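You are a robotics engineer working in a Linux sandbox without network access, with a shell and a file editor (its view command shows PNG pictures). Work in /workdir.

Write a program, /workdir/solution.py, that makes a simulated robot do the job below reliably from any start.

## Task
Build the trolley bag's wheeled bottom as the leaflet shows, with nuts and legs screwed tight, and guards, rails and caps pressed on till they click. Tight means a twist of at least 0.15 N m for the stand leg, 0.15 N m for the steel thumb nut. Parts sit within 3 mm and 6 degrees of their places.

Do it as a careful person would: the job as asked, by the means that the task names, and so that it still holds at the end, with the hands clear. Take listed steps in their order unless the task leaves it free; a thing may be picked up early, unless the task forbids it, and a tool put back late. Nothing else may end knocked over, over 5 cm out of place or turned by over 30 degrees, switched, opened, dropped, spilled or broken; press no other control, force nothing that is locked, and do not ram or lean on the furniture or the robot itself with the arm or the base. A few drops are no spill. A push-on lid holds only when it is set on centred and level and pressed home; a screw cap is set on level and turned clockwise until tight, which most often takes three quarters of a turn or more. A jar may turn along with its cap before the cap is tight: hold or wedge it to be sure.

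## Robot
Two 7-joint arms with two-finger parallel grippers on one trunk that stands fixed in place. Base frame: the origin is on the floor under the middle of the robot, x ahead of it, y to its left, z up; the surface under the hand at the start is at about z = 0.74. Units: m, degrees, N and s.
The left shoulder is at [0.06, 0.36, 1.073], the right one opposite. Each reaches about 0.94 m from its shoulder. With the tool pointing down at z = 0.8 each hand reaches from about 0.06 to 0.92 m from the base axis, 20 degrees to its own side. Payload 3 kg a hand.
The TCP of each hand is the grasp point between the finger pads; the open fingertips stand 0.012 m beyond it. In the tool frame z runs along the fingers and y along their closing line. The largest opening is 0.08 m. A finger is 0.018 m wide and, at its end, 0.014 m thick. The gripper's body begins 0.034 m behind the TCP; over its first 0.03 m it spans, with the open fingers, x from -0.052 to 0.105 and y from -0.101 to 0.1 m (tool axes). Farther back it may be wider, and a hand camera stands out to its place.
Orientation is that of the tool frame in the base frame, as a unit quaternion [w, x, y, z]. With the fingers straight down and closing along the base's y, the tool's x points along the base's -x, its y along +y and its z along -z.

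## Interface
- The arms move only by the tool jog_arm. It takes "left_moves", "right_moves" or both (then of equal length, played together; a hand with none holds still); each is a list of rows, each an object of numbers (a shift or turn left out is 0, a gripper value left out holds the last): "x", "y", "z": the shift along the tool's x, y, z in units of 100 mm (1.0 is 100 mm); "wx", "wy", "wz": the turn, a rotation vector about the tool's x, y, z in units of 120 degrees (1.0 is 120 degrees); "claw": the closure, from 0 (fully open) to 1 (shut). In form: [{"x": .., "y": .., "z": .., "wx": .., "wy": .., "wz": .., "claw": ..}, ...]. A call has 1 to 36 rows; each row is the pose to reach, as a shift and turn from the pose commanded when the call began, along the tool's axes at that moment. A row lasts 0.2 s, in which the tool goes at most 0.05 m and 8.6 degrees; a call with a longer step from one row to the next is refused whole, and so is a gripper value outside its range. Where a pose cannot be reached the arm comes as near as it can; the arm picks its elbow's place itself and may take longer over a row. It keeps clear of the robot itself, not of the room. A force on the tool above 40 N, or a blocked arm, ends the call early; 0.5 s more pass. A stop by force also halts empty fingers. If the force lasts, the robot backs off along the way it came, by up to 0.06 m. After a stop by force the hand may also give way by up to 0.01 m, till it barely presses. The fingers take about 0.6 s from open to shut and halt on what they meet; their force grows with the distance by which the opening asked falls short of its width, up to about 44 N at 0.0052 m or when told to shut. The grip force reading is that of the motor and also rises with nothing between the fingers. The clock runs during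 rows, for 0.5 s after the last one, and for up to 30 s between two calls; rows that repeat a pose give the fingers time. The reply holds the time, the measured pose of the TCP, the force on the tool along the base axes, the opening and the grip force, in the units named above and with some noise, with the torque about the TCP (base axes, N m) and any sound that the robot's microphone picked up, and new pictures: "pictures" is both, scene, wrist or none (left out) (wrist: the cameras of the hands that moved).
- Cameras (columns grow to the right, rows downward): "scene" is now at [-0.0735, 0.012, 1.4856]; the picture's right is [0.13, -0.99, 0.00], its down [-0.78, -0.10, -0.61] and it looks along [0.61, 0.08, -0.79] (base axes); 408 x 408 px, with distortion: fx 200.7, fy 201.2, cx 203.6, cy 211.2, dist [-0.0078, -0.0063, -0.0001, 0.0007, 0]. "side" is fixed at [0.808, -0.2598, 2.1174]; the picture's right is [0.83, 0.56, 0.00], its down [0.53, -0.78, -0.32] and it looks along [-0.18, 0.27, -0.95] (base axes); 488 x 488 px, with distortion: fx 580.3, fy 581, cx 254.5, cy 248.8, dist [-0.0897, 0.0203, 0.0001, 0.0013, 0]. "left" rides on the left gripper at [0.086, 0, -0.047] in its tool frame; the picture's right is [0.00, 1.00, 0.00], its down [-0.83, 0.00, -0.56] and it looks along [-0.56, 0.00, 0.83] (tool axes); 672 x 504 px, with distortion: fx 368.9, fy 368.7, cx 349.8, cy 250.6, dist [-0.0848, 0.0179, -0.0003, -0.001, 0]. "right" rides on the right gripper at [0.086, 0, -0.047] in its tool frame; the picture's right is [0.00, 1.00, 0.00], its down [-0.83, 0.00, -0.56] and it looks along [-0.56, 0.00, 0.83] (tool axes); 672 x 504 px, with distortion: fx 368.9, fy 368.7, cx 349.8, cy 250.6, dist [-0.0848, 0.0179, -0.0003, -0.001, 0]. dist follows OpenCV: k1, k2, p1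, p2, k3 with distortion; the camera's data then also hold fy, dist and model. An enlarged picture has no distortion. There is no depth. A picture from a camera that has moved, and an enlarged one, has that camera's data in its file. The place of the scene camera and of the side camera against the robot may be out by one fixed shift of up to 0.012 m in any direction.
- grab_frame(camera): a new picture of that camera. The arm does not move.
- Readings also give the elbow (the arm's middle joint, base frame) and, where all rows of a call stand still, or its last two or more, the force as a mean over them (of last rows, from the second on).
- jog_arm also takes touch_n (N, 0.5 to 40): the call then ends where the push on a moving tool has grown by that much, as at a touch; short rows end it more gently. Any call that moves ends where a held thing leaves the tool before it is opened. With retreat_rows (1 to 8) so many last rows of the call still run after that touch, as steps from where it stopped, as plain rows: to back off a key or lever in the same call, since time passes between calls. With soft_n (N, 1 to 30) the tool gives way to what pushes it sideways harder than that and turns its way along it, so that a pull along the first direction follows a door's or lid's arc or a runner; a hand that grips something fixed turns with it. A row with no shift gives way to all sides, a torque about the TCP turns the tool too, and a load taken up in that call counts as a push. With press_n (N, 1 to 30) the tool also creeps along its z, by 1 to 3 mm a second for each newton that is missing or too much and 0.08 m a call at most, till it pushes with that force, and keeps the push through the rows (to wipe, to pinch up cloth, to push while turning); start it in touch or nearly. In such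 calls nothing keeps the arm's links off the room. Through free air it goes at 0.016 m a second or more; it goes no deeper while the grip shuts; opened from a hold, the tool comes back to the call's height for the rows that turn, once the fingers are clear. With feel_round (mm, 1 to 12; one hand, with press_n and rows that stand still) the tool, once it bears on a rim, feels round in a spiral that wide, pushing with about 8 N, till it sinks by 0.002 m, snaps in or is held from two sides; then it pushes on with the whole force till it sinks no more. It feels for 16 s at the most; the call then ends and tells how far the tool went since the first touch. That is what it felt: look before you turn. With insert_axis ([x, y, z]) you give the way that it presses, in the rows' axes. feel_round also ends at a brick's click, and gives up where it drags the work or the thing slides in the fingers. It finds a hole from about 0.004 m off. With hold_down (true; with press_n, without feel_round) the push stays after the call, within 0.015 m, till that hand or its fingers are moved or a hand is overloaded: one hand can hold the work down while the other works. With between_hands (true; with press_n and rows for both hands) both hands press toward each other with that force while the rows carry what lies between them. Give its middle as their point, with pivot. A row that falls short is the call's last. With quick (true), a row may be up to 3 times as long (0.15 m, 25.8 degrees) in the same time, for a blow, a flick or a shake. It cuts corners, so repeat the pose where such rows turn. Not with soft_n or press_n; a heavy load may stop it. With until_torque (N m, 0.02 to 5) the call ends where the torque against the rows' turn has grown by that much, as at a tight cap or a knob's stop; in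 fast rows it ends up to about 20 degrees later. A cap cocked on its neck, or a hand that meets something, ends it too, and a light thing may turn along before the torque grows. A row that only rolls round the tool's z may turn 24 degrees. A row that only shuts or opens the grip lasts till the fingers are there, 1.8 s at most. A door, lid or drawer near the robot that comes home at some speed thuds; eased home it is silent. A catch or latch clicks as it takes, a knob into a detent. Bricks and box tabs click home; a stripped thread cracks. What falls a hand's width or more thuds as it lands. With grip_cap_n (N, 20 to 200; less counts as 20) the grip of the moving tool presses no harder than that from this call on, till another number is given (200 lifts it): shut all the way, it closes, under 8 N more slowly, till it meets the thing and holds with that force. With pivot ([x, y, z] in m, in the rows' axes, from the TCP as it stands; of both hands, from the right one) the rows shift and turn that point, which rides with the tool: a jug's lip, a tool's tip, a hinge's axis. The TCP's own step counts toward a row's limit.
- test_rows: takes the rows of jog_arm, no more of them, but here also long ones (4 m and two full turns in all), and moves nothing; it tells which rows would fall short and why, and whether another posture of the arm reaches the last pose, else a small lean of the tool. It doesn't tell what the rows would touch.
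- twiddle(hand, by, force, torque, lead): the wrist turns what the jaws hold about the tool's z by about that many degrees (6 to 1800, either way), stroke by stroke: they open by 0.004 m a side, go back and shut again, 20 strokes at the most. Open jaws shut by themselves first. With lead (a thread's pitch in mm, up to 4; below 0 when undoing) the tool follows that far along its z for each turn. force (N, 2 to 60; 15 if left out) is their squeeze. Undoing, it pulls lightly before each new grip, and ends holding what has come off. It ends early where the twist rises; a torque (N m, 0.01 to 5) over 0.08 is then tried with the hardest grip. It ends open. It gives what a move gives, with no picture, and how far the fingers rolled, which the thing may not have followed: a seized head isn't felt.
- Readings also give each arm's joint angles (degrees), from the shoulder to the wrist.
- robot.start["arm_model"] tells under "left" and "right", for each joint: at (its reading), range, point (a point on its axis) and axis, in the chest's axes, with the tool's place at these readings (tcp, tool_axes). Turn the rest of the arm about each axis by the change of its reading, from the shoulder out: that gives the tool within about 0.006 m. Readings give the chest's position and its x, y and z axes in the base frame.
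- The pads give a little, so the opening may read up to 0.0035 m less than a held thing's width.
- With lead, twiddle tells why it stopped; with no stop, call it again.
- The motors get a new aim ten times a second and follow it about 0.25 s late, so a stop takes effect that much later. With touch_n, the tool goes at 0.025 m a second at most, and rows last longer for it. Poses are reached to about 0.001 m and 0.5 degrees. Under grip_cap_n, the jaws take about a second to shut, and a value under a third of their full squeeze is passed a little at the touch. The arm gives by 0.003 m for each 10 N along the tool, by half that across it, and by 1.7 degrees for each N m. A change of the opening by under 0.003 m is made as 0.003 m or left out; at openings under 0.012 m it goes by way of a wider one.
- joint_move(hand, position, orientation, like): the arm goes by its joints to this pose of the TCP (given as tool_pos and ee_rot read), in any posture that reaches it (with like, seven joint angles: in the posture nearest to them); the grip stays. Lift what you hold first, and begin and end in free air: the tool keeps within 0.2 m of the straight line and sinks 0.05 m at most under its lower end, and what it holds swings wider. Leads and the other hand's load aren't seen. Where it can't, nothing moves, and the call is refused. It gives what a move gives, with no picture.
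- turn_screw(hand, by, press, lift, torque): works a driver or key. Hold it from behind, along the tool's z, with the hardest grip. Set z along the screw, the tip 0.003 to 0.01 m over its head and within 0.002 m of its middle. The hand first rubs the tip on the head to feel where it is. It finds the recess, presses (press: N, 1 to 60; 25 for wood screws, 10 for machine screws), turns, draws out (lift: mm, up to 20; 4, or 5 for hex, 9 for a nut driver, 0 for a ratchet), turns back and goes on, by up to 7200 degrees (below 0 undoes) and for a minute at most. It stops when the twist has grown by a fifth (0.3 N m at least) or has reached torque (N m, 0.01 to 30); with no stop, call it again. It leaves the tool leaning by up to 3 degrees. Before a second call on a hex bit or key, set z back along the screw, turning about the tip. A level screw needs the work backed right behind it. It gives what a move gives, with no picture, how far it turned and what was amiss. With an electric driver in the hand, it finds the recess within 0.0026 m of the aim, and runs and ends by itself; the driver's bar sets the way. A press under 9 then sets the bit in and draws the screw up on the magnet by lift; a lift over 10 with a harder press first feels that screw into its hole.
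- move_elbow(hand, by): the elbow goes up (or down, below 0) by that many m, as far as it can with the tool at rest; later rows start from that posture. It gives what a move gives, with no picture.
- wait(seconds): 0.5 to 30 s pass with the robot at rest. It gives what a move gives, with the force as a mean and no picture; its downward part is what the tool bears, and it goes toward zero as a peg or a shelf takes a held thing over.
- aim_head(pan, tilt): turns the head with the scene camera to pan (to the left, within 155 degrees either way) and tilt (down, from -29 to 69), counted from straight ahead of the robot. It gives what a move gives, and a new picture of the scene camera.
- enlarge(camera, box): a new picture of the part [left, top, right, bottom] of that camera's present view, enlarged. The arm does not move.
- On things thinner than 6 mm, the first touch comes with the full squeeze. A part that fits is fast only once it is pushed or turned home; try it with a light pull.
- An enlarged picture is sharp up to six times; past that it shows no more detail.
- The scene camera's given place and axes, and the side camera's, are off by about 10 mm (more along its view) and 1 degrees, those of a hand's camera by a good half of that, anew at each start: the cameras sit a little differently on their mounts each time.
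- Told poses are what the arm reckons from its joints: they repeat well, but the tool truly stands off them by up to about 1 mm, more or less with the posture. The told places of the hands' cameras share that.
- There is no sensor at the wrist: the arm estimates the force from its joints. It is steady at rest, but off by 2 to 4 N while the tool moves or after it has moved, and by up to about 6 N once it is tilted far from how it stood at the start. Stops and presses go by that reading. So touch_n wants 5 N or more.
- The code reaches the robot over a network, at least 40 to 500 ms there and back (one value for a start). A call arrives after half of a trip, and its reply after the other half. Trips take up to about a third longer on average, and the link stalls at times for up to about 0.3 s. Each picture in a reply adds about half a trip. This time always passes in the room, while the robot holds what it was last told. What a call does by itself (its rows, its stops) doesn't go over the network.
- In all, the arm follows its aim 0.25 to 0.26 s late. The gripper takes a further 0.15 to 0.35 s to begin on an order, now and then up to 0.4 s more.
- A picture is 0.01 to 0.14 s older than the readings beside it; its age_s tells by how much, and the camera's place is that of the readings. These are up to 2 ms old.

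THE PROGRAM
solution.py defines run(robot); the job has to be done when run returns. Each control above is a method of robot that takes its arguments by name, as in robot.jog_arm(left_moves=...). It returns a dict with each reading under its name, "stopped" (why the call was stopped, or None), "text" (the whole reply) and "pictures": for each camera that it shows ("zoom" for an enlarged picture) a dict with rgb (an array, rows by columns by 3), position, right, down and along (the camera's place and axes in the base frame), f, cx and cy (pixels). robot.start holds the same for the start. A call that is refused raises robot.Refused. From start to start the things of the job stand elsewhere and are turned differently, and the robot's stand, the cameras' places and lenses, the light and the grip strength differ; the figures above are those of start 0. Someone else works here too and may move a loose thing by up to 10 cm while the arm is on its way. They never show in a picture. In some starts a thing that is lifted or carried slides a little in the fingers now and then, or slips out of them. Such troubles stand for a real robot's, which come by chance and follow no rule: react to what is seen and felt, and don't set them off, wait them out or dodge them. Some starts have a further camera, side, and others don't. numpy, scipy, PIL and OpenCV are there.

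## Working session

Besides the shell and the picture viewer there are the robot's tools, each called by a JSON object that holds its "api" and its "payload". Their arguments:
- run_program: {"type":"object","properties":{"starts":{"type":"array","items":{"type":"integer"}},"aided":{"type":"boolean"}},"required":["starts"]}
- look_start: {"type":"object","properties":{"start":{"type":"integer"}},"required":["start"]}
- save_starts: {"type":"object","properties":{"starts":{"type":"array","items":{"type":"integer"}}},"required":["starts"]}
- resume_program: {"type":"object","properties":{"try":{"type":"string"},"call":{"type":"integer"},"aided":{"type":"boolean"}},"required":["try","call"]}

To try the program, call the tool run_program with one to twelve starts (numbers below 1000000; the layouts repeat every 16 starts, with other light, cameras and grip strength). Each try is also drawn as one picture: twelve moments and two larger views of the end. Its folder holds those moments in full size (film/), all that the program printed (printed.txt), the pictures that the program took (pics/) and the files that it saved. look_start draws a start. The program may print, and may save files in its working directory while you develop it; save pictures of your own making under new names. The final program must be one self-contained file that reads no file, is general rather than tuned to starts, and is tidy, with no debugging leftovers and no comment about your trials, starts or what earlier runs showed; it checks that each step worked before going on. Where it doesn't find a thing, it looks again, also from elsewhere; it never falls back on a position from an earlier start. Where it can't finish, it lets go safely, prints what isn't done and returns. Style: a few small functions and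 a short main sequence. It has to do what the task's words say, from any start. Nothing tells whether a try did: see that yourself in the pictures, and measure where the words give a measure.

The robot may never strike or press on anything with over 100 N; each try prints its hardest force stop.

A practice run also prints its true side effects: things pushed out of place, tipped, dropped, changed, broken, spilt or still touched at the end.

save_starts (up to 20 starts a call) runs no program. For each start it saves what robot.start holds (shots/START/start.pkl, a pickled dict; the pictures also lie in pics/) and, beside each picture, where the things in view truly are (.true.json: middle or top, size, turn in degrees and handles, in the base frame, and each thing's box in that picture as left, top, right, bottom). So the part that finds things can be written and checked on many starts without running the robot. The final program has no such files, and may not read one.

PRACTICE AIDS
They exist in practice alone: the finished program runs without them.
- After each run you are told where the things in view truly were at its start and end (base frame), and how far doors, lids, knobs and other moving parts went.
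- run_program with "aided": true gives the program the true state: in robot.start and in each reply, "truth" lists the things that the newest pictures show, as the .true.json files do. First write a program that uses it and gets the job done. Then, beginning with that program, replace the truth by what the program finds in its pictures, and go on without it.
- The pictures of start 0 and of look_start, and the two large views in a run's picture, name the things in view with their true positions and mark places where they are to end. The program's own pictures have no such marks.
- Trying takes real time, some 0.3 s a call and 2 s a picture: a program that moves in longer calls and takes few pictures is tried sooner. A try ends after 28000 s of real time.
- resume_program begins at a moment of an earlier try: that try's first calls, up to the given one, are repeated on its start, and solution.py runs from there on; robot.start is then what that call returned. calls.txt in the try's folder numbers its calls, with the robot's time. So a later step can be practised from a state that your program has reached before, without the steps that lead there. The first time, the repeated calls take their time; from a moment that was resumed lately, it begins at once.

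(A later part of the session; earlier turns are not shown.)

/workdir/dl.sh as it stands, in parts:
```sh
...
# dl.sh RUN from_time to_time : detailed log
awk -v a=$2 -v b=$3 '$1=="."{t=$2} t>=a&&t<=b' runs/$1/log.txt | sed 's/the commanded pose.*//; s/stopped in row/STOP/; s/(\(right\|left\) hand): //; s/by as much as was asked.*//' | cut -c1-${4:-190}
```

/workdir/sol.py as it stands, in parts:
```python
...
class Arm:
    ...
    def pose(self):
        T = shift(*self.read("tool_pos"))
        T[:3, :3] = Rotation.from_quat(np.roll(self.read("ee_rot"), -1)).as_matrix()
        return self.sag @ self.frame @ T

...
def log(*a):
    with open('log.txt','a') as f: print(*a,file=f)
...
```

```bash
cd /workdir && sed -n 1130,1245p runs/024_start41/log.txt | sed 's/the commanded pose.*//; s/stopped in row/STOP/' | cut -c1-230
```

```text
plan right True [44. -0.  0.] [91. -0.  0.] [-58. -54.   4.] 0 0 0
   . 1573.8 r 12  [ 358.9 -560.7  999.5] [-20.    0.2   0.3] [1.4, -0.5, 0.3] 0.09 0.08 J -52 -29 18 157 11 51 -23 E 1.39
   . 1577.4 r 13  [ 366.  -114.1  809.5] [44.5  0.3 -0.2] [-1.0, -2.4, 0.4] -0.01 0.08 J -8 14 39 155 -32 17 17 E 1.36
   picture 173 over cap
measure cap [ 365.5 -113.9  753.9] 0.0 0.2 [0.83, 0.73, 0.74] [410, 278]
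   . 1579.0 r 1  [ 366.3 -114.1  808.9] [44.5  0.3 -0.1] [-0.9, -2.2, 0.5] -0.02 0.0255 J -8 14 39 155 -32 17 17 E 1.36
   . 1579.8 r 1  [ 365.4 -114.1  785.1] [45.6 -0.2  0.2] [0.5, -1.0, 0.3] -0.09 0.0255 J -1 19 30 153 -42 14 24 E 1.35
   . 1581.8 r 7 {'touch_n': 9} [ 365.5 -113.6  760.5] [45.7  0.2 -0.3] [0.1, 0.0, 0.9] 0.02 0.0255 J 6 23 23 151 -50 12 30 E 1.33
   . 1582.9 r 1  [ 365.6 -114.   760.6] [45.7  0.1 -0.3] [-0.2, -0.6, 1.4] -0.03 0.018 J 6 23 23 151 -50 12 30 E 1.33
taken -0.8 [ 0.2 -0.2 -0.6 -0.3 -0.2 -0. ]
   . 1583.7 r 1  [ 365.8 -114.2  780.4] [45.7  0.1 -0.3] [0.4, -0.8, 0.6] 0.1 0.018 J 1 19 29 153 -44 14 25 E 1.35
   . 1586.3 r 9  [426.6  24.8 816.4] [91.   0.2 -0.1] [0.8, -1.5, 1.2] -0.01 0.018 J 0 33 44 128 -42 34 -16 E 1.31
   picture 174 hover cap
held cap [ 0.7 -0.  -0.3 -0.1  1.3  0. ] 0.69
base [-0.6 -0.4  0.9 -0.1 -0.4 -0.8] [   0.52 4884.96]
   . 1589.4 r 1  [424.6  25.5 796.2] [90.3 -1.3 -0. ] [0.4, -0.9, 1.1] -0.07 0.018 J 1 35 41 128 -44 31 -14 E 1.3
   . 1591.8 r 11 {'touch_n': 7} [425.3  25.  787.2] [90.4 -1.2  0.1] [1.0, -2.9, 2.1] 0.06 0.018 J 2 36 40 128 -46 30 -13 E 1.29 STOP 9 (right hand): the force on the tool changed by as much as was asked; 
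lowered [ 0.3 -0.3  2.6]
   . 1593.6 r 6 {'press_n': 15, 'insert_axis': [0.021203749757799838, -0.0013383431312035694, 0.9997742794420504]} [425.3  25.  786. ] [90.3 -1.1 -0. ] [-1.6, -8.0, 15.1] 0.11 0.018 J 3 36 39 128 -46 30 -13 E 1.29 heard: snap
pressed 15 True [425.3  25.  786. ]
   . 1595.6 r 1  [425.3  25.  786.1] [90.3 -1.2  0.1] [1.2, -1.5, 1.0] 0.12 0.0261 J 3 36 39 128 -46 30 -13 E 1.29
   . 1596.3 r 1  [424.8  24.9 815.7] [90.3 -1.2  0.1] [-0.3, -1.0, 0.2] -0.04 0.0261 J -1 32 44 129 -41 32 -16 E 1.31
   . 1597.1 r 1  [425.5  25.  820.8] [90.4 -1.2  0.1] [0.4, -1.4, 0.6] 0.07 0.0261 J -1 32 44 129 -41 33 -16 E 1.31
   picture 175 check cap
base [-0.3  0.2  1.4 -0.  -0.4 -0. ] [   0.53 5122.77]
gap cap [ 0.4 -0.6  2.1] [-0.1  0.2 -0.1] [  0.72 381.64]
STATE 12 1597.1
   . 1604.5 r 17  [ 359.7 -560.2 1000.1] [-20.   -0.2   0.2] [0.2, -1.8, 2.0] -0.03 0.0261 J -62 -31 29 157 19 52 -29 E 1.38
   . 1607.4 l 8  [344.9 337.7 871.4] [-5.  21.7  0.2] [0.8, -1.0, -3.3] 0.02 0.0255 J -61 -25 73 160 29 55 -23 E 1.37
   . 1608.9 l 1  [344.9 337.4 870.9] [-5.  22.2  0.2] [1.1, -0.2, -3.1] 0.09 0.08 J -62 -25 73 160 29 55 -22 E 1.37
   picture 176 inspect collar
   . 1614.2 l 8  [ 360.7  559.2 1000.2] [19.8 -0.2 -0. ] [1.9, 0.8, -0.8] 0.26 0.08 J -73 -36 40 157 27 55 -35 E 1.37
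   . 1617.1 l 10  [322.9 423.  909.8] [-14.8  -4.9  -0.1] [0.4, 1.7, -1.8] 0.05 0.08 J -72 -98 81 174 86 98 -80 E 1.04 left hand out of reach, approached as far as the arm can: row 7 (row 7: joint 2, 4 at its end (1 is at the shou
   . 1618.8 l 6  [ 360.   559.7 1000.4] [20.2 -0.1 -0.2] [0.3, 0.6, -0.9] -0.03 0.08 J -108 -76 67 152 63 89 -62 E 1.18
   . 1621.5 l 0 {'joint_move': 1} [ 360.3  560.5 1000.2] [20.1  0.1  0.1] [0.3, 2.0, -1.6] 0.24 0.08 J -40 -28 6 158 4 50 -16 E 1.39
   . 1624.5 l 11  [323.2 423.6 909.4] [-15.3  -5.   -0. ] [-0.1, 1.0, -2.9] 0.08 0.08 J -72 -99 81 174 87 99 -81 E 1.04 left hand out of reach, approached as far as the arm can: row 7 (row 7: joint 2, 4 at its end (1 is at the sho
TROUBLE the left arm does not get to the place
   . 1626.7 l 7  [ 359.7  559.8 1000. ] [20.4  0.  -0.2] [0.0, -0.9, -2.2] 0.11 0.08 J -109 -76 67 152 63 89 -62 E 1.18
   . 1630.2 l 0 {'joint_move': 1} [ 360.4  560.4 1000.4] [20.  -0.1 -0. ] [-0.1, 2.2, 1.0] 0.01 0.08 J -40 -28 6 158 4 50 -16 E 1.39
   . 1633.9 l 14  [519.4  54.2 990. ] [-34.   24.9  -0.3] [2.2, 1.4, -2.0] 0.34 0.08 J -1 26 40 100 -14 86 10 E 1.33
   picture 177 base again
base [ 0.1  0.5  0.6  0.1 -0.3  0.6] [   0.74 6653.84]
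   . 1637.5 l 10  [421.7 189.3 877.1] [8.4 5.  0.3] [2.4, 1.9, -1.9] 0.2 0.08 J -12 -2 37 153 6 32 28 E 1.39
   picture 178 seat
   . 1640.8 l 11  [411.9 171.9 876.8] [-61.9   5.   -0.1] [1.4, 0.0, -1.8] 0.17 0.08 J -8 -1 37 153 -3 32 -30 E 1.39
   picture 179 seat
base [ 0.4  0.1  0.3 -0.  -0.1  0.1] [   0.71 5416.03]
gap collar [ 0.  -0.   0.2] [ 0. -0.  0.] [  0.04 468.3 ]
base [-0.1  0.1  0.3  0.1 -0.1  0.1] [   0.71 5702.12]
gap collar [ 0.   0.  -0.3] [ 0. -0. -0.] [  0.03 464.44]
stray collar [ 10.2 -52.9  10.4] 0.29
   . 1646.2 l 10  [ 602.8   98.3 1031.1] [-25.9  24.7   0.1] [1.2, 1.1, -2.3] 0.11 0.08 J 1 32 33 82 -14 96 9 E 1.3
   picture 180 survey
   . 1649.5 l 9  [ 597.5  400.  1031.3] [ 3.9 25.1 -0.1] [1.6, 1.7, -3.4] 0.24 0.08 J -21 17 19 100 -4 89 3 E 1.35
   picture 181 survey
   . 1652.3 l 7  [ 407.2  401.1 1032. ] [ 7.1 25.2  0.3] [1.4, 0.3, -1.0] 0.22 0.08 J -27 -17 19 139 4 82 -4 E 1.4
   picture 182 survey
   . 1655.5 l 9  [ 377.8  120.6 1030.8] [-37.   24.9   0.2] [2.5, 1.4, -2.6] 0.16 0.08 J -4 -10 40 131 5 82 -5 E 1.4
   picture 183 survey
   . 1659.1 l 12  [360.9 559.6 998.6] [19.7  0.2 -0.7] [1.2, -0.1, -1.0] 0.01 0.08 J -37 -28 4 158 3 50 -16 E 1.39
   . 1663.2 r 16  [ 551.3   33.4 1032.5] [38.7 13.4 -0. ] [-0.4, -1.5, 1.2] -0.09 0.0261 J -6 38 59 87 -30 86 18 E 1.29
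   . 1664.6 r 1  [ 551.2   33.1 1032.7] [38.7 13.5  0.1] [-0.5, -1.2, 0.6] -0.13 0.0798 J -6 38 59 87 -30 86 18 E 1.29
   picture 184 survey
   . 1669.0 r 15  [ 359.3 -560.   997.4] [-20.1  -0.3   0.3] [0.4, -1.6, 0.8] -0.2 0.0798 J -63 -31 30 158 20 52 -29 E 1.38
   . 1672.2 r 12  [ 596.1 -225.8 1030.4] [14. 25.  0.] [-0.4, -1.8, 0.4] -0.14 0.0798 J -33 29 56 96 -19 92 15 E 1.33
   picture 185 survey
   . 1676.3 r 11  [ 361.3 -559.3 1001.2] [-19.9  -0.   -0.2] [1.9, 0.1, 0.6] -0.01 0.0798 J -64 -32 32 157 20 53 -29 E 1.38
   . 1680.0 r 11  [ 403.3 -222.2 1032. ] [22.  24.9  0.4] [0.8, -0.9, 1.2] 0.0 0.0798 J -43 -27 60 135 18 85 -19 E 1.37
   picture 186 survey
   . 1684.0 r 10  [ 362.2 -559.1 1001.1] [-19.7   0.1  -0.4] [-0.3, -1.3, 0.9] 0.03 0.0798 J -64 -32 32 157 20 53 -29 E 1.38
   . 1688.2 r 16  [ 371.4   46.5 1032.4] [52.5 24.9  0.3] [-0.2, -0.6, 1.2] 0.12 0.0798 J -64 -29 107 107 22 91 -19 E 1.34
   picture 187 survey
[('collar', 0.79, 25), ('collar', 0.75, 17), ('leg', 0.88, 94), ('leg', 0.67, 91), ('wheel', 0.72, 1), ('wheel', 0.7, 1), ('guard', 0.91, 0), ('guard', 0.89, 1)]
   . 1707.8 r 15  [ 361.3 -559.6 1001. ] [-19.6  -0.2   0.3] [0.9, 0.0, 0.6] -0.12 0.0798 J -62 -31 29 157 19 52 -29 E 1.38
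   . 1709.5 l 6  [348.2 503.  876.1] [26.2 21.6  0.6] [0.6, 1.6, -2.3] 0.1 0.08 J -36 -5 10 156 0 51 0 E 1.4
   picture 188 inspect collar
   . 1716.8 l 10  [308.8 478.7 858.4] [54.1 -6.1  0.3] [1.7, 1.9, -0.3] 0.07 0.08 J -80 -72 90 174 90 66 -20 E 1.17 left hand out of reach, approached as far as the arm can: row 9 (row 9: joint 4 at its end (1 is at the shoulder);
   picture 189 inspect collar
measure collar [309.3 482.4 752.5] 25.4 25.4 [0.75, 0.73] [508, 361]
cost 15.6 direct 15.6 start 2.4 finish 0.4 288
plan left True [13.  5. -6.] [ 1. 30.  0.] [-76. 108.   0.] 0 2.4 0
   . 1721.8 l 8  [360.1 560.7 999.2] [19.8  0.2 -0.1] [0.3, -0.9, -2.0] 0.03 0.08 J -105 -69 66 152 59 82 -60 E 1.22
   . 1724.5 l 0 {'joint_move': 1} [ 360.   561.9 1000.6] [20.   0.1  0.2] [2.3, -1.2, -0.6] -0.08 0.08 J -40 -28 6 158 4 50 -16 E 1.39
   . 1726.9 l 7  [304.3 487.5 814.1] [13.2  5.1 -6.7] [0.4, 0.4, -1.3] 0.05 0.08 J -28 -3 3 173 19 18 -30 E 1.39
   picture 190 over collar
measure collar [309.3 482.4 752.4] 26.0 26.0 [0.75, 0.72, 0.7] [770, 548]
   . 1728.3 l 1  [304.3 487.4 814. ] [13.2  5.1 -6.7] [0.3, 0.3, -1.1] 0.04 0.042 J -28 -3 3 173 19 18 -30 E 1.39
   . 1729.3 l 1  [305.5 484.8 788.1] [13.8  5.2 -6.3] [0.1, 1.5, -0.1] 0.07 0.042 J -27 5 4 171 27 11 -35 E 1.38
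   . 1730.1 l 1  [304.9 485.8 787.8] [13.8  5.2 -6.3] [0.1, 1.8, -0.1] 0.11 0.042 J -27 5 4 171 27 11 -35 E 1.38
   . 1731.8 l 6 {'touch_n': 9} [306.3 482.3 763.8] [13.8  4.7 -6.4] [0.1, -0.3, 1.1] 0.12 0.042 J -31 12 11 169 38 6 -44 E 1.36
   . 1733.5 l 1  [306.2 482.7 764. ] [13.8  4.8 -6.9] [1.7, -1.1, 1.3] 0.16 0.0348 J -32 12 11 169 38 6 -44 E 1.36
taken -0.6 [ 0.5  0.6 -0.3  0.2  0.1  0. ]
   . 1734.2 l 1  [305.3 485.3 783.9] [13.7  4.8 -6.8] [-0.5, -0.4, -2.5] 0.09 0.0348 J -28 6 6 171 31 10 -39 E 1.38
   . 1737.3 l 11  [408.1 186.4 823.2] [ 1.5 29.8  0.2] [1.1, 0.4, 0.5] 0.22 0.0348 J -12 19 33 139 2 53 22 E 1.35
   picture 191 hover collar
held collar [ 0.6  0.   0.2 -0.1  0.2 -0. ] 0.74
base [ 0.4 -0.1 -0.4  0.1 -0.  -0.2] [   0.73 1587.81]
   . 1738.7 l 1  [408.3 186.7 804.1] [ 0.7 29.8 -0.1] [1.3, 0.3, -1.4] 0.13 0.0348 J -11 22 32 138 -1 51 23 E 1.34
   . 1742.6 l 17 {'touch_n': 7} [408.8 187.3 784.3] [ 0.7 29.8 -0.1] [2.2, 0.0, -2.3] 0.21 0.0348 J -10 25 30 138 -2 48 24 E 1.33 STOP 17 (left hand): the force on the tool changed by as much as was asked; 
lowered [0.5 0.5 0.7]
   . 1743.7 l 1  [408.4 187.  784.4] [ 0.7 29.8 -0.1] [3.0, 0.7, -2.9] 0.17 0.0429 J -10 25 30 138 -2 48 24 E 1.33
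   . 1744.5 l 1  [408.4 187.3 819. ] [ 0.7 29.7 -0.1] [2.4, 0.5, -3.5] 0.13 0.0429 J -11 19 32 139 1 52 22 E 1.35
   picture 192 check collar
base [-0.1 -0.2 -0.3  0.1 -0.1  0. ] [   0.76 1559.16]
gap collar [-0.9  0.2  0.7] [ 0.1 -0.2 -0. ] [  0.74 635.52]
STATE 13 1744.5
   . 1747.3 l 6  [348.  331.5 872.6] [-6.  22.  -0.4] [2.8, -0.7, -2.6] 0.16 0.0429 J -20 -10 27 161 6 50 -5 E 1.4
   . 1748.5 l 1  [348.2 331.4 872.5] [-6.  22.2 -0.2] [2.3, -0.2, -2.9] 0.17 0.0798 J -20 -10 27 161 6 50 -5 E 1.4
   picture 193 inspect collar
   . 1753.4 l 10  [314.3 339.1 861.2] [-25.9   2.2   0.2] [-1.0, 2.8, -1.0] 0.04 0.0798 J -50 -63 83 174 78 65 -68 E 1.22 left hand out of reach, approached as far as the arm can: row 7 (row 7: joint 4 at its end (1 is at the shou
   . 1756.5 l 9  [ 360.1  558.9 1000. ] [20.1 -0.2 -0. ] [-0.3, 1.7, -1.4] 0.05 0.0798 J -101 -62 64 153 55 76 -56 E 1.25
   . 1759.7 l 0 {'joint_move': 1} [ 359.6  561.5 1001.2] [19.9 -0.2 -0.3] [0.3, 0.2, 0.0] 0.0 0.0798 J -40 -28 6 158 4 50 -17 E 1.39
   . 1762.9 l 10  [322.4 425.  908.9] [-14.7  -4.7   0.1] [-1.1, 3.1, 0.6] 0.02 0.0798 J -72 -99 81 174 87 99 -80 E 1.04 left hand out of reach, approached as far as the arm can: row 7 (row 7: joint 2, 4 at its end (1 is at the sh
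TROUBLE the left arm does not get to the place
   . 1765.3 l 6  [ 359.7  560.1 1000.1] [20.   0.2 -0.2] [-0.4, 1.1, -1.5] 0.06 0.0798 J -108 -76 67 152 63 89 -62 E 1.18
   . 1768.0 l 0 {'joint_move': 1} [ 359.6  560.6 1000.8] [20.1 -0.1 -0. ] [-0.4, 0.3, -0.7] 0.3 0.0798 J -40 -28 6 158 4 50 -16 E 1.39
```

```bash
cd /workdir && cat > ctx.sh <<'E'
#!/bin/bash
# ctx.sh RUN line before after width
sed -n "$(($2-$3)),$(($2+$4))p" runs/$1/log.txt | sed 's/the commanded pose.*//; s/stopped in row/STOP/; s/by as much as was asked.*//; s/out of reach, approached as far as the arm can/OOR/' | cut -c1-${5:-220}
E
chmod +x ctx.sh; ./ctx.sh 024_start41 867 22 6 260; echo; ./ctx.sh 024_start39 127 18 6 260
```

```text
gap nut [-0.1  0.2  0.4] [-0.   0.3 -0. ] [  0.62 407.13]
STATE 6 1163.8
   . 1166.7 r 7  [ 635.6 -170.   881.6] [18.2 22.3  0.1] [0.1, -0.6, 1.1] -0.08 0.0316 J 31 37 -16 93 9 74 -6 E 1.28
   . 1168.0 r 1  [ 635.5 -169.8  881.2] [18.3 22.4  0.1] [0.3, -1.5, 1.2] -0.14 0.08 J 31 37 -16 93 9 74 -6 E 1.28
   picture 124 inspect kick plate
   . 1171.5 r 6  [ 587.6 -184.5  862. ] [18.4 -8.5 -0.1] [-0.4, -1.4, 0.0] -0.01 0.08 J 34 19 -15 132 12 22 -9 E 1.35
   picture 125 inspect kick plate
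measure kick plate [ 594.6 -182.8  757.4] 0.0 0.2 [0.96, 0.91] [1404]
cost 29.7 direct 30.4 start 10.0 finish 0.4 3
plan right False [ 90. -20.   0.] [  0. -20.   0.] [-6.  0.  0.] 0 8 0
   . 1176.3 r 13  [ 594.3 -210.4  815. ] [ 89.5 -19.9   0.4] [-0.6, -1.2, 2.3] -0.04 0.08 J -5 27 18 127 27 26 -103 E 1.32
   picture 126 over kick plate
measure kick plate [ 594.5 -182.8  757.5] 0.0 0.2 [0.96, 0.9, 0.77] [1948]
   . 1177.5 r 1  [ 593.8 -210.5  814.7] [ 90.  -19.8   0.4] [0.1, -0.6, 1.5] -0.01 0.065 J -5 27 18 127 26 26 -103 E 1.32
   . 1178.3 r 1  [ 594.6 -209.8  789.4] [ 89.7 -20.4  -0.1] [-0.8, -1.5, 1.8] 0.0 0.065 J -6 31 19 126 28 23 -105 E 1.3
   . 1180.3 r 7 {'touch_n': 9} [ 594.3 -210.1  765.1] [ 89.8 -19.8  -0. ] [-0.5, -0.8, 1.8] 0.06 0.065 J -6 35 19 125 27 20 -105 E 1.29
   . 1181.9 r 1  [ 594.3 -210.2  765.1] [ 89.8 -19.8  -0. ] [-0.6, -0.8, 1.7] 0.07 0.0574 J -6 35 19 125 27 20 -105 E 1.29
taken -0.6 [ 0.  -0.  -0.1 -0.1 -0.2 -0.1]
   . 1182.7 r 1  [ 594.6 -210.3  785. ] [ 89.6 -19.8  -0. ] [0.2, 0.3, 0.7] 0.04 0.0502 J -6 32 19 126 27 22 -104 E 1.3
   . 1183.4 r 16  [ 594.6 -210.3  789.9] [ 89.6 -19.8  -0.2] [-1.4, -1.8, 1.6] -0.15 0.0 J -6 31 19 126 27 22 -104 E 1.3 STOP 1 (right hand): the held thing left the tool; 
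   . 1184.6 r 1  [ 594.6 -210.5  789.5] [ 89.6 -19.8  -0. ] [-0.3, -1.3, 0.1] -0.03 0.0647 J -6 31 19 126 27 22 -104 E 1.3
   . 1185.3 r 1  [ 594.3 -210.7  824.6] [ 89.5 -19.8   0. ] [-0.8, -2.3, 0.0] 0.04 0.0647 J -6 26 19 128 26 26 -102 E 1.32
TROUBLE the right arm was stopped on its way
   . 1190.5 r 20  [ 360.7 -560.5  999.2] [-20.   -0.3   0.4] [-0.4, 0.2, 0.9] 0.09 0.0647 J -42 -28 8 158 5 50 -18 E 1.39
   . 1193.9 l 14  [517.7  58.3 989.1] [-33.5  25.3  -0. ] [0.4, 3.6, -2.9] 0.28 0.0519 J 30 20 4 101 -1 84 1 E 1.34
   . 1195.0 l 1  [517.9  58.4 989.1] [-33.5  25.3  -0. ] [0.9, 3.6, -3.1] 0.29 0.0798 J 30 20 4 101 -1 84 1 E 1.34
   picture 127 base again
base [-0.4  0.4  0.2  0.2 -0.3  0.3] [   0.75 4572.04]
   . 1198.5 l 10  [559.9  85.8 874.7] [ 5.1  4.8 -0.4] [0.2, 0.2, -1.6] 0.08 0.0798 J 32 22 -4 120 6 42 29 E 1.34

   . 178.0 l 20  [ 480.4 -222.   881.3] [-54.1   3.4   0.3] [0.1, -0.2, 1.2] 0.06 0.0517 J 41 45 18 81 -15 60 8 E 1.24
   . 179.2 l 1  [ 480.4 -222.2  881.3] [-54.    3.3   0.4] [0.1, 0.1, 0.9] 0.11 0.0798 J 41 45 18 81 -15 60 8 E 1.24
   picture 28 inspect nut
   . 181.3 l 4  [ 483.  -222.5  811.2] [-49.5   0.    0.1] [1.3, -0.7, 1.5] 0.22 0.0798 J 42 50 16 83 -16 48 13 E 1.21
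   picture 29 over nut
measure nut [ 481.4 -222.1  754.1] 0.0 2.0 [0.79, 0.66] [284]
   . 183.4 l 1  [ 483.  -222.8  811.7] [-49.6  -0.1   0. ] [1.4, -0.8, 1.6] 0.22 0.0316 J 42 50 16 83 -16 48 13 E 1.21
   . 184.3 l 1  [ 480.5 -222.7  786.8] [-48.    0.2  -0.3] [1.3, -1.5, 1.8] 0.11 0.0316 J 42 53 15 83 -16 47 14 E 1.2
   . 185.2 l 1  [ 481.4 -221.3  786.4] [-48.1   0.2  -0.5] [1.1, -1.6, 1.3] 0.15 0.0316 J 42 53 15 83 -16 46 14 E 1.2
   . 186.1 l 1  [ 481.5 -222.5  787.7] [-48.1   0.2  -0.5] [1.4, -1.3, 1.0] 0.12 0.0316 J 42 53 15 83 -16 47 14 E 1.2
   . 187.0 l 1  [ 481.7 -222.5  786.3] [-48.1   0.2  -0.5] [1.3, -1.3, 1.7] 0.25 0.0316 J 42 53 15 83 -16 47 14 E 1.2
   . 188.9 l 6 {'touch_n': 9} [ 482.  -221.6  763.7] [-48.1  -0.1   0. ] [1.6, -0.6, 3.0] 0.15 0.0316 J 43 55 14 82 -17 45 15 E 1.19
   . 190.2 l 1  [ 481.7 -221.9  764. ] [-48.2  -0.1   0. ] [1.7, -0.8, 2.7] 0.12 0.0244 J 43 55 14 82 -17 45 15 E 1.19
taken -0.2 [ 0.1 -0.8  0.7  0.   0.1 -0. ]
   . 191.2 l 1  [ 480.9 -221.1  783. ] [-48.2   0.    0. ] [1.6, -1.6, 1.9] 0.11 0.0244 J 42 53 14 83 -16 46 15 E 1.2
   . 193.5 l 16  [565.2 -60.3 867.9] [-19.7  -0.4  -0.2] [0.6, -1.9, 0.6] 0.13 0.0 J 30 33 10 103 -8 44 25 E 1.29 heard: thud STOP 7 (left hand): the held thing left the tool; 
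   . 195.0 l 1  [565.3 -60.3 868. ] [-19.7  -0.4  -0.2] [1.1, -1.4, 0.6] 0.07 0.0319 J 30 33 10 103 -8 44 25 E 1.29
   . 195.9 l 1  [565.3 -60.2 902.5] [-19.7  -0.5  -0.3] [1.2, -1.5, 0.5] 0.27 0.0319 J 30 30 11 103 -7 47 24 E 1.31
TROUBLE the left arm was stopped on its way
   . 198.6 l 7  [670.2 101.  990.8] [-23.2  24.9  -0. ] [1.4, -0.2, 0.2] 0.02 0.0319 J 18 44 8 63 -4 98 2 E 1.25
   . 200.3 l 1  [670.3 101.1 990.9] [-23.   24.9   0. ] [1.2, -0.6, 0.1] -0.03 0.0796 J 18 44 8 63 -5 98 2 E 1.24
   picture 30 base again
base [-0.1 -0.  -0.6  0.  -0.   0.1] [   0.81 3559.76]
   . 204.4 l 11  [729.9 232.5 883.3] [23.5  5.3  0. ] [1.0, -1.2, 2.3] 0.2 0.0796 J 11 38 -2 91 5 56 31 E 1.27
   picture 31 seat
```

```bash
cd /workdir && ./ctx.sh 024_start36 1452 14 3; echo; ./ctx.sh 024_start40 1389 14 3;  echo; ./ctx.sh 024_start42 1259 14 3; echo; ./ctx.sh 024_start42 1323 14 3
```

```text
   picture 212 hover leg
held leg [ 0.2 -0.1  0.4  0.4  2.4 -0.1] 0.84
base [-1.7  0.6  0.3  0.1  0.1  0.3] [   0.62 2596.44]
   . 1922.8 l 1  [477.8 -80.3 798.1] [-44.3 -41.1   0.5] [2.7, -0.9, -0.2] -0.2 0.0254 J 53 40 -6 132 0 -32 6 E 1.26 left hand OOR: row 1 (row 1: joint 6 at its end (1 is at the shoulder); short by 0.005 m and 1.0 degree
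   . 1923.6 l 1  [477.6 -80.2 798.3] [-44.3 -41.1   0.5] [2.8, -0.7, -0.3] -0.22 0.0254 J 53 40 -6 132 0 -32 6 E 1.26 left hand OOR: row 1 (row 1: joint 6 at its end (1 is at the shoulder); short by 0.005 m and 1.0 degre
   . 1924.5 l 1  [477.6 -80.3 798.3] [-44.3 -41.1   0.5] [2.8, -0.8, -0.3] -0.22 0.0254 J 53 40 -6 132 0 -32 6 E 1.26 left hand OOR: row 1 (row 1: joint 6 at its end (1 is at the shoulder); short by 0.005 m and 1.0 degre
   . 1925.4 l 1  [477.8 -80.3 797.1] [-44.3 -41.1   0.5] [2.5, -0.9, -0.1] -0.18 0.0254 J 53 40 -6 132 0 -32 6 E 1.26 left hand OOR: row 1 (row 1: joint 6 at its end (1 is at the shoulder); short by 0.005 m and 1.0 degre
   . 1926.2 l 1  [477.5 -80.5 817.3] [-44.3 -41.1   0.5] [3.6, 0.6, -0.9] -0.37 0.0254 J 54 37 -6 133 0 -30 5 E 1.28
   . 1931.0 l 19  [479.1 170.7 794.5] [-2.6 50.7 -0.6] [1.3, -1.5, -0.3] -0.36 0.0254 J 29 41 -11 105 19 86 5 E 1.26
   . 1931.8 l 1  [478.8 170.9 787.8] [-3.1 50.6 -0.5] [1.2, -2.0, 1.1] -0.29 0.0254 J 29 42 -10 104 19 86 4 E 1.25
   . 1936.1 l 18 {'touch_n': 7} [479.1 171.1 765.8] [-3.2 50.6 -0.6] [2.5, -2.2, 1.9] -0.3 0.0254 J 28 44 -10 103 19 84 4 E 1.24 STOP 18 (left hand): the force on the tool changed 
lowered [0.  0.  0.8]
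   . 1937.4 l 1  [478.5 171.2 765.7] [-3.  51.1 -0.4] [2.5, -2.2, 0.8] -0.24 0.0331 J 28 45 -10 103 19 84 4 E 1.24
   . 1938.2 l 1  [478.7 171.6 800.4] [-3.  51.1 -0.4] [1.7, -1.4, -0.9] -0.25 0.0331 J 28 40 -10 105 18 87 5 E 1.26
TROUBLE the left arm does not get to the place
   . 1942.0 l 13  [627.7 -80.8 995. ] [-37.9  13.    0.4] [2.0, -2.0, -1.4] -0.06 0.0331 J 40 47 -3 57 2 89 -1 E 1.23
   . 1943.7 l 1  [627.8 -80.4 995.2] [-37.9  13.    0.4] [1.9, -1.9, -1.2] -0.06 0.08 J 40 47 -3 57 2 89 -1 E 1.23
   picture 213 base again

base [ 0.4  0.2  0.7 -0.4 -0.1  0.1] [   0.47 6045.5 ]
   . 2057.2 l 1  [623.3 131.9 829.6] [ -1.2 -51.    0.3] [-0.1, 0.6, -0.4] -0.02 0.0252 J 73 53 -47 134 3 -33 48 E 1.22 left hand OOR: row 1 (row 1: joint 6 at its end (1 is at the shoulder); short by 0.007 m and 1.0 deg
   . 2058.2 l 1  [623.5 132.1 828.3] [ -1.2 -51.    0.3] [-0.3, 1.0, 0.0] -0.03 0.0252 J 73 53 -47 134 4 -33 48 E 1.22 left hand OOR: row 1 (row 1: joint 6 at its end (1 is at the shoulder); short by 0.006 m and 1.0 degr
   . 2059.2 l 1  [623.5 132.1 828.3] [ -1.2 -51.    0.3] [-0.1, 0.8, 0.0] 0.12 0.0252 J 74 54 -49 134 2 -33 51 E 1.22 left hand OOR: row 1 (row 1: joint 6 at its end (1 is at the shoulder); short by 0.004 m and 1.0 degre
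   . 2060.2 l 1  [623.7 132.4 827.4] [ -0.6 -51.4   0.4] [-0.1, 0.3, 0.3] -0.01 0.0252 J 75 55 -49 134 3 -33 51 E 1.21 left hand OOR: row 1 (row 1: joint 6 at its end (1 is at the shoulder); short by 0.005 m and 1.0 degr
   . 2061.2 l 1  [623.9 131.7 847.8] [ -0.7 -51.4   0.3] [-1.2, 0.5, -0.2] -0.03 0.0252 J 76 51 -50 135 2 -31 49 E 1.23
   . 2066.6 l 21  [497.4 270.  867.6] [-66.5  37.4   0. ] [0.2, 0.0, 0.0] 0.26 0.0252 J -15 22 37 127 -40 72 -18 E 1.34
   . 2068.2 l 3  [491.5 275.3 799.5] [-70.1  41.8  -0.3] [0.2, 0.3, 0.0] 0.36 0.0252 J -12 32 33 125 -50 72 -12 E 1.3
   . 2069.1 l 1  [491.5 275.3 793.8] [-69.3  41.7   0.2] [-0.1, 0.5, 1.0] 0.57 0.0252 J -11 33 33 125 -50 71 -11 E 1.3
   . 2070.1 l 1  [491.5 275.3 792.4] [-69.3  41.7   0.2] [0.2, 0.7, 1.1] 0.45 0.0252 J -11 33 33 125 -50 71 -11 E 1.3
   . 2074.6 l 18 {'touch_n': 7} [491.3 275.2 770. ] [-69.2  42.    0.4] [0.3, -0.3, 0.1] 0.37 0.0252 J -10 37 31 124 -52 70 -9 E 1.28 STOP 18 (left hand): the force on the tool changed 
lowered [-0.  -0.4  0.3]
   . 2076.4 l 1  [491.3 275.2 769.9] [-69.   41.9   0.4] [0.1, -0.2, -0.3] 0.36 0.0339 J -10 37 31 124 -52 70 -9 E 1.28
   . 2077.4 l 1  [491.6 275.8 804.7] [-69.1  41.8   0.4] [-0.9, -1.7, 0.1] 0.23 0.0339 J -11 32 33 125 -49 72 -12 E 1.31
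TROUBLE the left arm does not get to the place
   . 2082.5 l 20  [ 360.6  559.7 1000.4] [20.2  0.3  0.2] [1.2, 0.8, -1.3] 0.07 0.0339 J -44 -28 10 157 6 50 -18 E 1.39
   . 2086.7 l 15  [680.7  85.1 991.9] [ 4.2 24.7 -0.1] [-0.1, -0.9, 0.6] -0.11 0.0339 J 1 50 35 60 -12 97 35 E 1.22
   . 2088.5 l 1  [680.5  84.9 992.4] [ 4.3 24.7 -0.1] [0.2, -0.6, 0.4] -0.1 0.0794 J 1 50 35 60 -12 97 35 E 1.22

   . 1665.3 r 21  [391.5 222.1 886.6] [122.1  38.6   0.1] [0.5, 0.1, -1.6] 0.2 0.0255 J 112 98 -97 71 61 99 -85 E 1.04 right hand OOR: row 1 (row 1: the arm would meet the other arm; short by 0.034 m and 6.0 degrees)
   . 1666.0 r 21  [391.6 222.1 886.6] [122.1  38.6   0.1] [0.5, 0.2, -1.6] 0.19 0.0255 J 112 98 -97 71 61 99 -85 E 1.04 right hand OOR: row 1 (row 1: the arm would meet the other arm; short by 0.034 m and 6.0 degrees)
   . 1666.8 r 21  [391.6 222.1 886.6] [122.1  38.6   0.1] [0.5, 0.1, -1.6] 0.2 0.0255 J 112 98 -97 71 61 99 -85 E 1.04 right hand OOR: row 1 (row 1: the arm would meet the other arm; short by 0.034 m and 6.0 degrees)
   . 1667.6 r 21  [391.6 222.1 886.6] [122.1  38.6   0.1] [0.4, 0.1, -1.6] 0.19 0.0255 J 112 98 -97 71 61 99 -85 E 1.04 right hand OOR: row 1 (row 1: the arm would meet the other arm; short by 0.034 m and 6.0 degrees)
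   . 1668.3 r 21  [391.6 222.1 886.6] [122.1  38.6   0.1] [0.5, 0.1, -1.6] 0.2 0.0255 J 112 98 -97 71 61 99 -85 E 1.04 right hand OOR: row 1 (row 1: the arm would meet the other arm; short by 0.034 m and 6.0 degrees)
   . 1669.1 r 21  [391.6 222.1 886.6] [122.1  38.6   0.1] [0.4, 0.1, -1.6] 0.2 0.0255 J 112 98 -97 71 61 99 -85 E 1.04 right hand OOR: row 1 (row 1: the arm would meet the other arm; short by 0.034 m and 6.0 degrees)
   . 1670.4 r 18  [391.6 222.1 886.6] [122.1  38.6   0.1] [0.5, 0.1, -1.6] 0.19 0.0255 J 112 98 -97 71 61 99 -85 E 1.04 right hand OOR: row 2 (row 2: the arm would meet the other arm; short by 0.018 m and 6.0 degrees)
   . 1671.1 r 1  [391.6 222.1 886.6] [122.1  38.6   0.1] [0.4, 0.1, -1.5] 0.2 0.0255 J 112 98 -97 71 61 99 -85 E 1.04 right hand OOR: row 1 (row 1: the arm would meet the other arm; short by 0.02 m and 0.0 degrees)
   . 1673.0 r 5  [394.5 279.8 798.8] [132.4  41.6  -0. ] [1.2, 1.4, -1.4] 0.01 0.0255 J 101 94 -78 50 44 87 -76 E 1.04
   . 1673.7 r 1  [394.6 280.  792.1] [132.4  41.6  -0. ] [0.6, 2.1, -1.2] 0.22 0.0255 J 101 94 -78 49 44 87 -75 E 1.03
   . 1678.1 r 19 {'touch_n': 7} [394.6 280.3 766. ] [132.4  41.7  -0.1] [1.1, 0.5, 3.0] 0.1 0.0255 J 96 89 -63 47 29 83 -69 E 1.04
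lowered [ 0.4  0.5 -2.9]
   . 1679.2 r 1  [394.6 280.1 764.8] [132.4  41.7  -0.1] [1.3, 0.8, 0.3] 0.16 0.0333 J 96 89 -63 47 29 83 -69 E 1.04
   . 1680.0 r 1  [394.1 279.4 799.2] [132.3  41.6  -0.2] [0.7, 0.8, -1.8] 0.06 0.0333 J 99 85 -63 52 28 83 -71 E 1.06
TROUBLE the right arm does not get to the place
   . 1682.2 r 21  [394.1 279.5 878. ] [132.4  41.6  -0.2] [1.2, 0.1, -1.8] 0.05 0.0333 J 104 93 -89 54 51 94 -83 E 1.06 right hand OOR: row 2 (row 2: the arm would meet the other arm; short by 0.01 m and 0.0 degrees)
   . 1683.7 r 21  [391.8 212.1 889.3] [120.3  38.3  -0.2] [1.3, 0.6, -0.5] 0.0 0.0333 J 113 99 -98 73 62 100 -85 E 1.04 right hand OOR: row 3 (row 3: the arm would meet the other arm; short by 0.034 m and 6.0 degrees)
   . 1684.4 r 21  [391.5 212.3 888.6] [120.4  38.3  -0.1] [1.1, 0.8, -0.8] 0.08 0.0333 J 113 99 -98 73 62 100 -85 E 1.04 right hand OOR: row 1 (row 1: the arm would meet the other arm; short by 0.034 m and 6.0 degrees)

   . 1789.1 l 10  [399.  270.5 866.7] [-15.1  -7.9   0.5] [-0.6, 0.6, 1.3] -0.17 0.0799 J -29 -12 54 168 36 14 -24 E 1.39
   picture 217 inspect leg
measure leg [406.  268.6 761.8] 93.4 93.4 [0.78, 0.74] [368, 148]
cost 25.4 direct inf start 1.4 finish 2.4 188
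plan right False [132.  43.  -0.] [ 90. -50.   0.] [ -6. -50.   0.] 0 1.2 0
   . 1795.7 l 9  [359.2 562.  998.5] [20.1 -0.1 -0.5] [2.7, 0.6, 0.9] -0.13 0.0799 J -60 -30 27 157 17 52 -27 E 1.38
   . 1800.6 r 21  [409.4 267.8 889.2] [61.   3.4  0. ] [0.1, -0.4, -1.7] 0.23 0.0795 J 32 52 41 79 -35 66 17 E 1.22
   picture 218 inspect leg
   . 1805.0 r 18  [397.4 278.6 850.3] [132.8  39.2   0.2] [-0.1, 0.3, -1.0] 0.2 0.0795 J 55 66 31 55 -60 94 -45 E 1.14 right hand OOR: row 17 (row 17: the arm would meet the other arm; short by 0.001 m and 4.0 degrees)
   . 1805.7 r 21  [397.  278.8 850. ] [132.7  39.4   0.1] [0.1, 0.3, -1.1] 0.18 0.0795 J 55 66 31 55 -60 94 -45 E 1.14 right hand OOR: row 1 (row 1: the arm would meet the other arm; short by 0.04 m and 0.0 degrees)
   . 1810.5 r 21  [ 363.6 -426.7  986.5] [4.4 6.3 0.2] [-0.8, 0.6, -0.5] 0.22 0.0795 J -24 -34 13 162 7 57 -22 E 1.38
   . 1811.8 r 4  [ 359.7 -559.6 1000.1] [-19.8  -0.1   0.1] [0.2, -0.1, -0.6] -0.02 0.0795 J -39 -28 6 158 4 50 -17 E 1.39
   . 1816.9 r 21  [392.5 112.1 877.8] [101.9  34.8   0.2] [0.7, -0.4, -0.2] 0.11 0.0795 J 29 43 41 96 -44 88 -16 E 1.26
   . 1818.7 r 7  [394.5 246.3 855. ] [126.5  41.6   0.1] [1.0, 0.4, -1.1] 0.24 0.0795 J 52 62 33 62 -59 97 -38 E 1.16 right hand OOR: row 6 (row 6: the arm would meet the other arm; short by 0.033 m and 6.0 degrees)
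TROUBLE the right arm does not get to the place
   . 1819.9 r 21  [394.8 246.3 855.3] [126.3  41.6  -0.1] [1.0, 0.2, -0.9] 0.18 0.0795 J 52 62 33 62 -59 97 -38 E 1.16 right hand OOR: row 1 (row 1: the arm would meet the other arm; short by 0.037 m and 0.0 degrees)
   . 1824.7 r 21  [ 367.2 -458.7  992.8] [-1.6  4.9 -0.1] [0.0, 0.1, -0.4] 0.13 0.0795 J -31 -33 14 161 7 56 -22 E 1.38
   . 1826.0 r 3  [ 359.9 -560.7 1000.2] [-19.6   0.1  -0.1] [0.1, 0.3, -0.3] 0.12 0.0795 J -41 -28 7 158 4 50 -18 E 1.39
```

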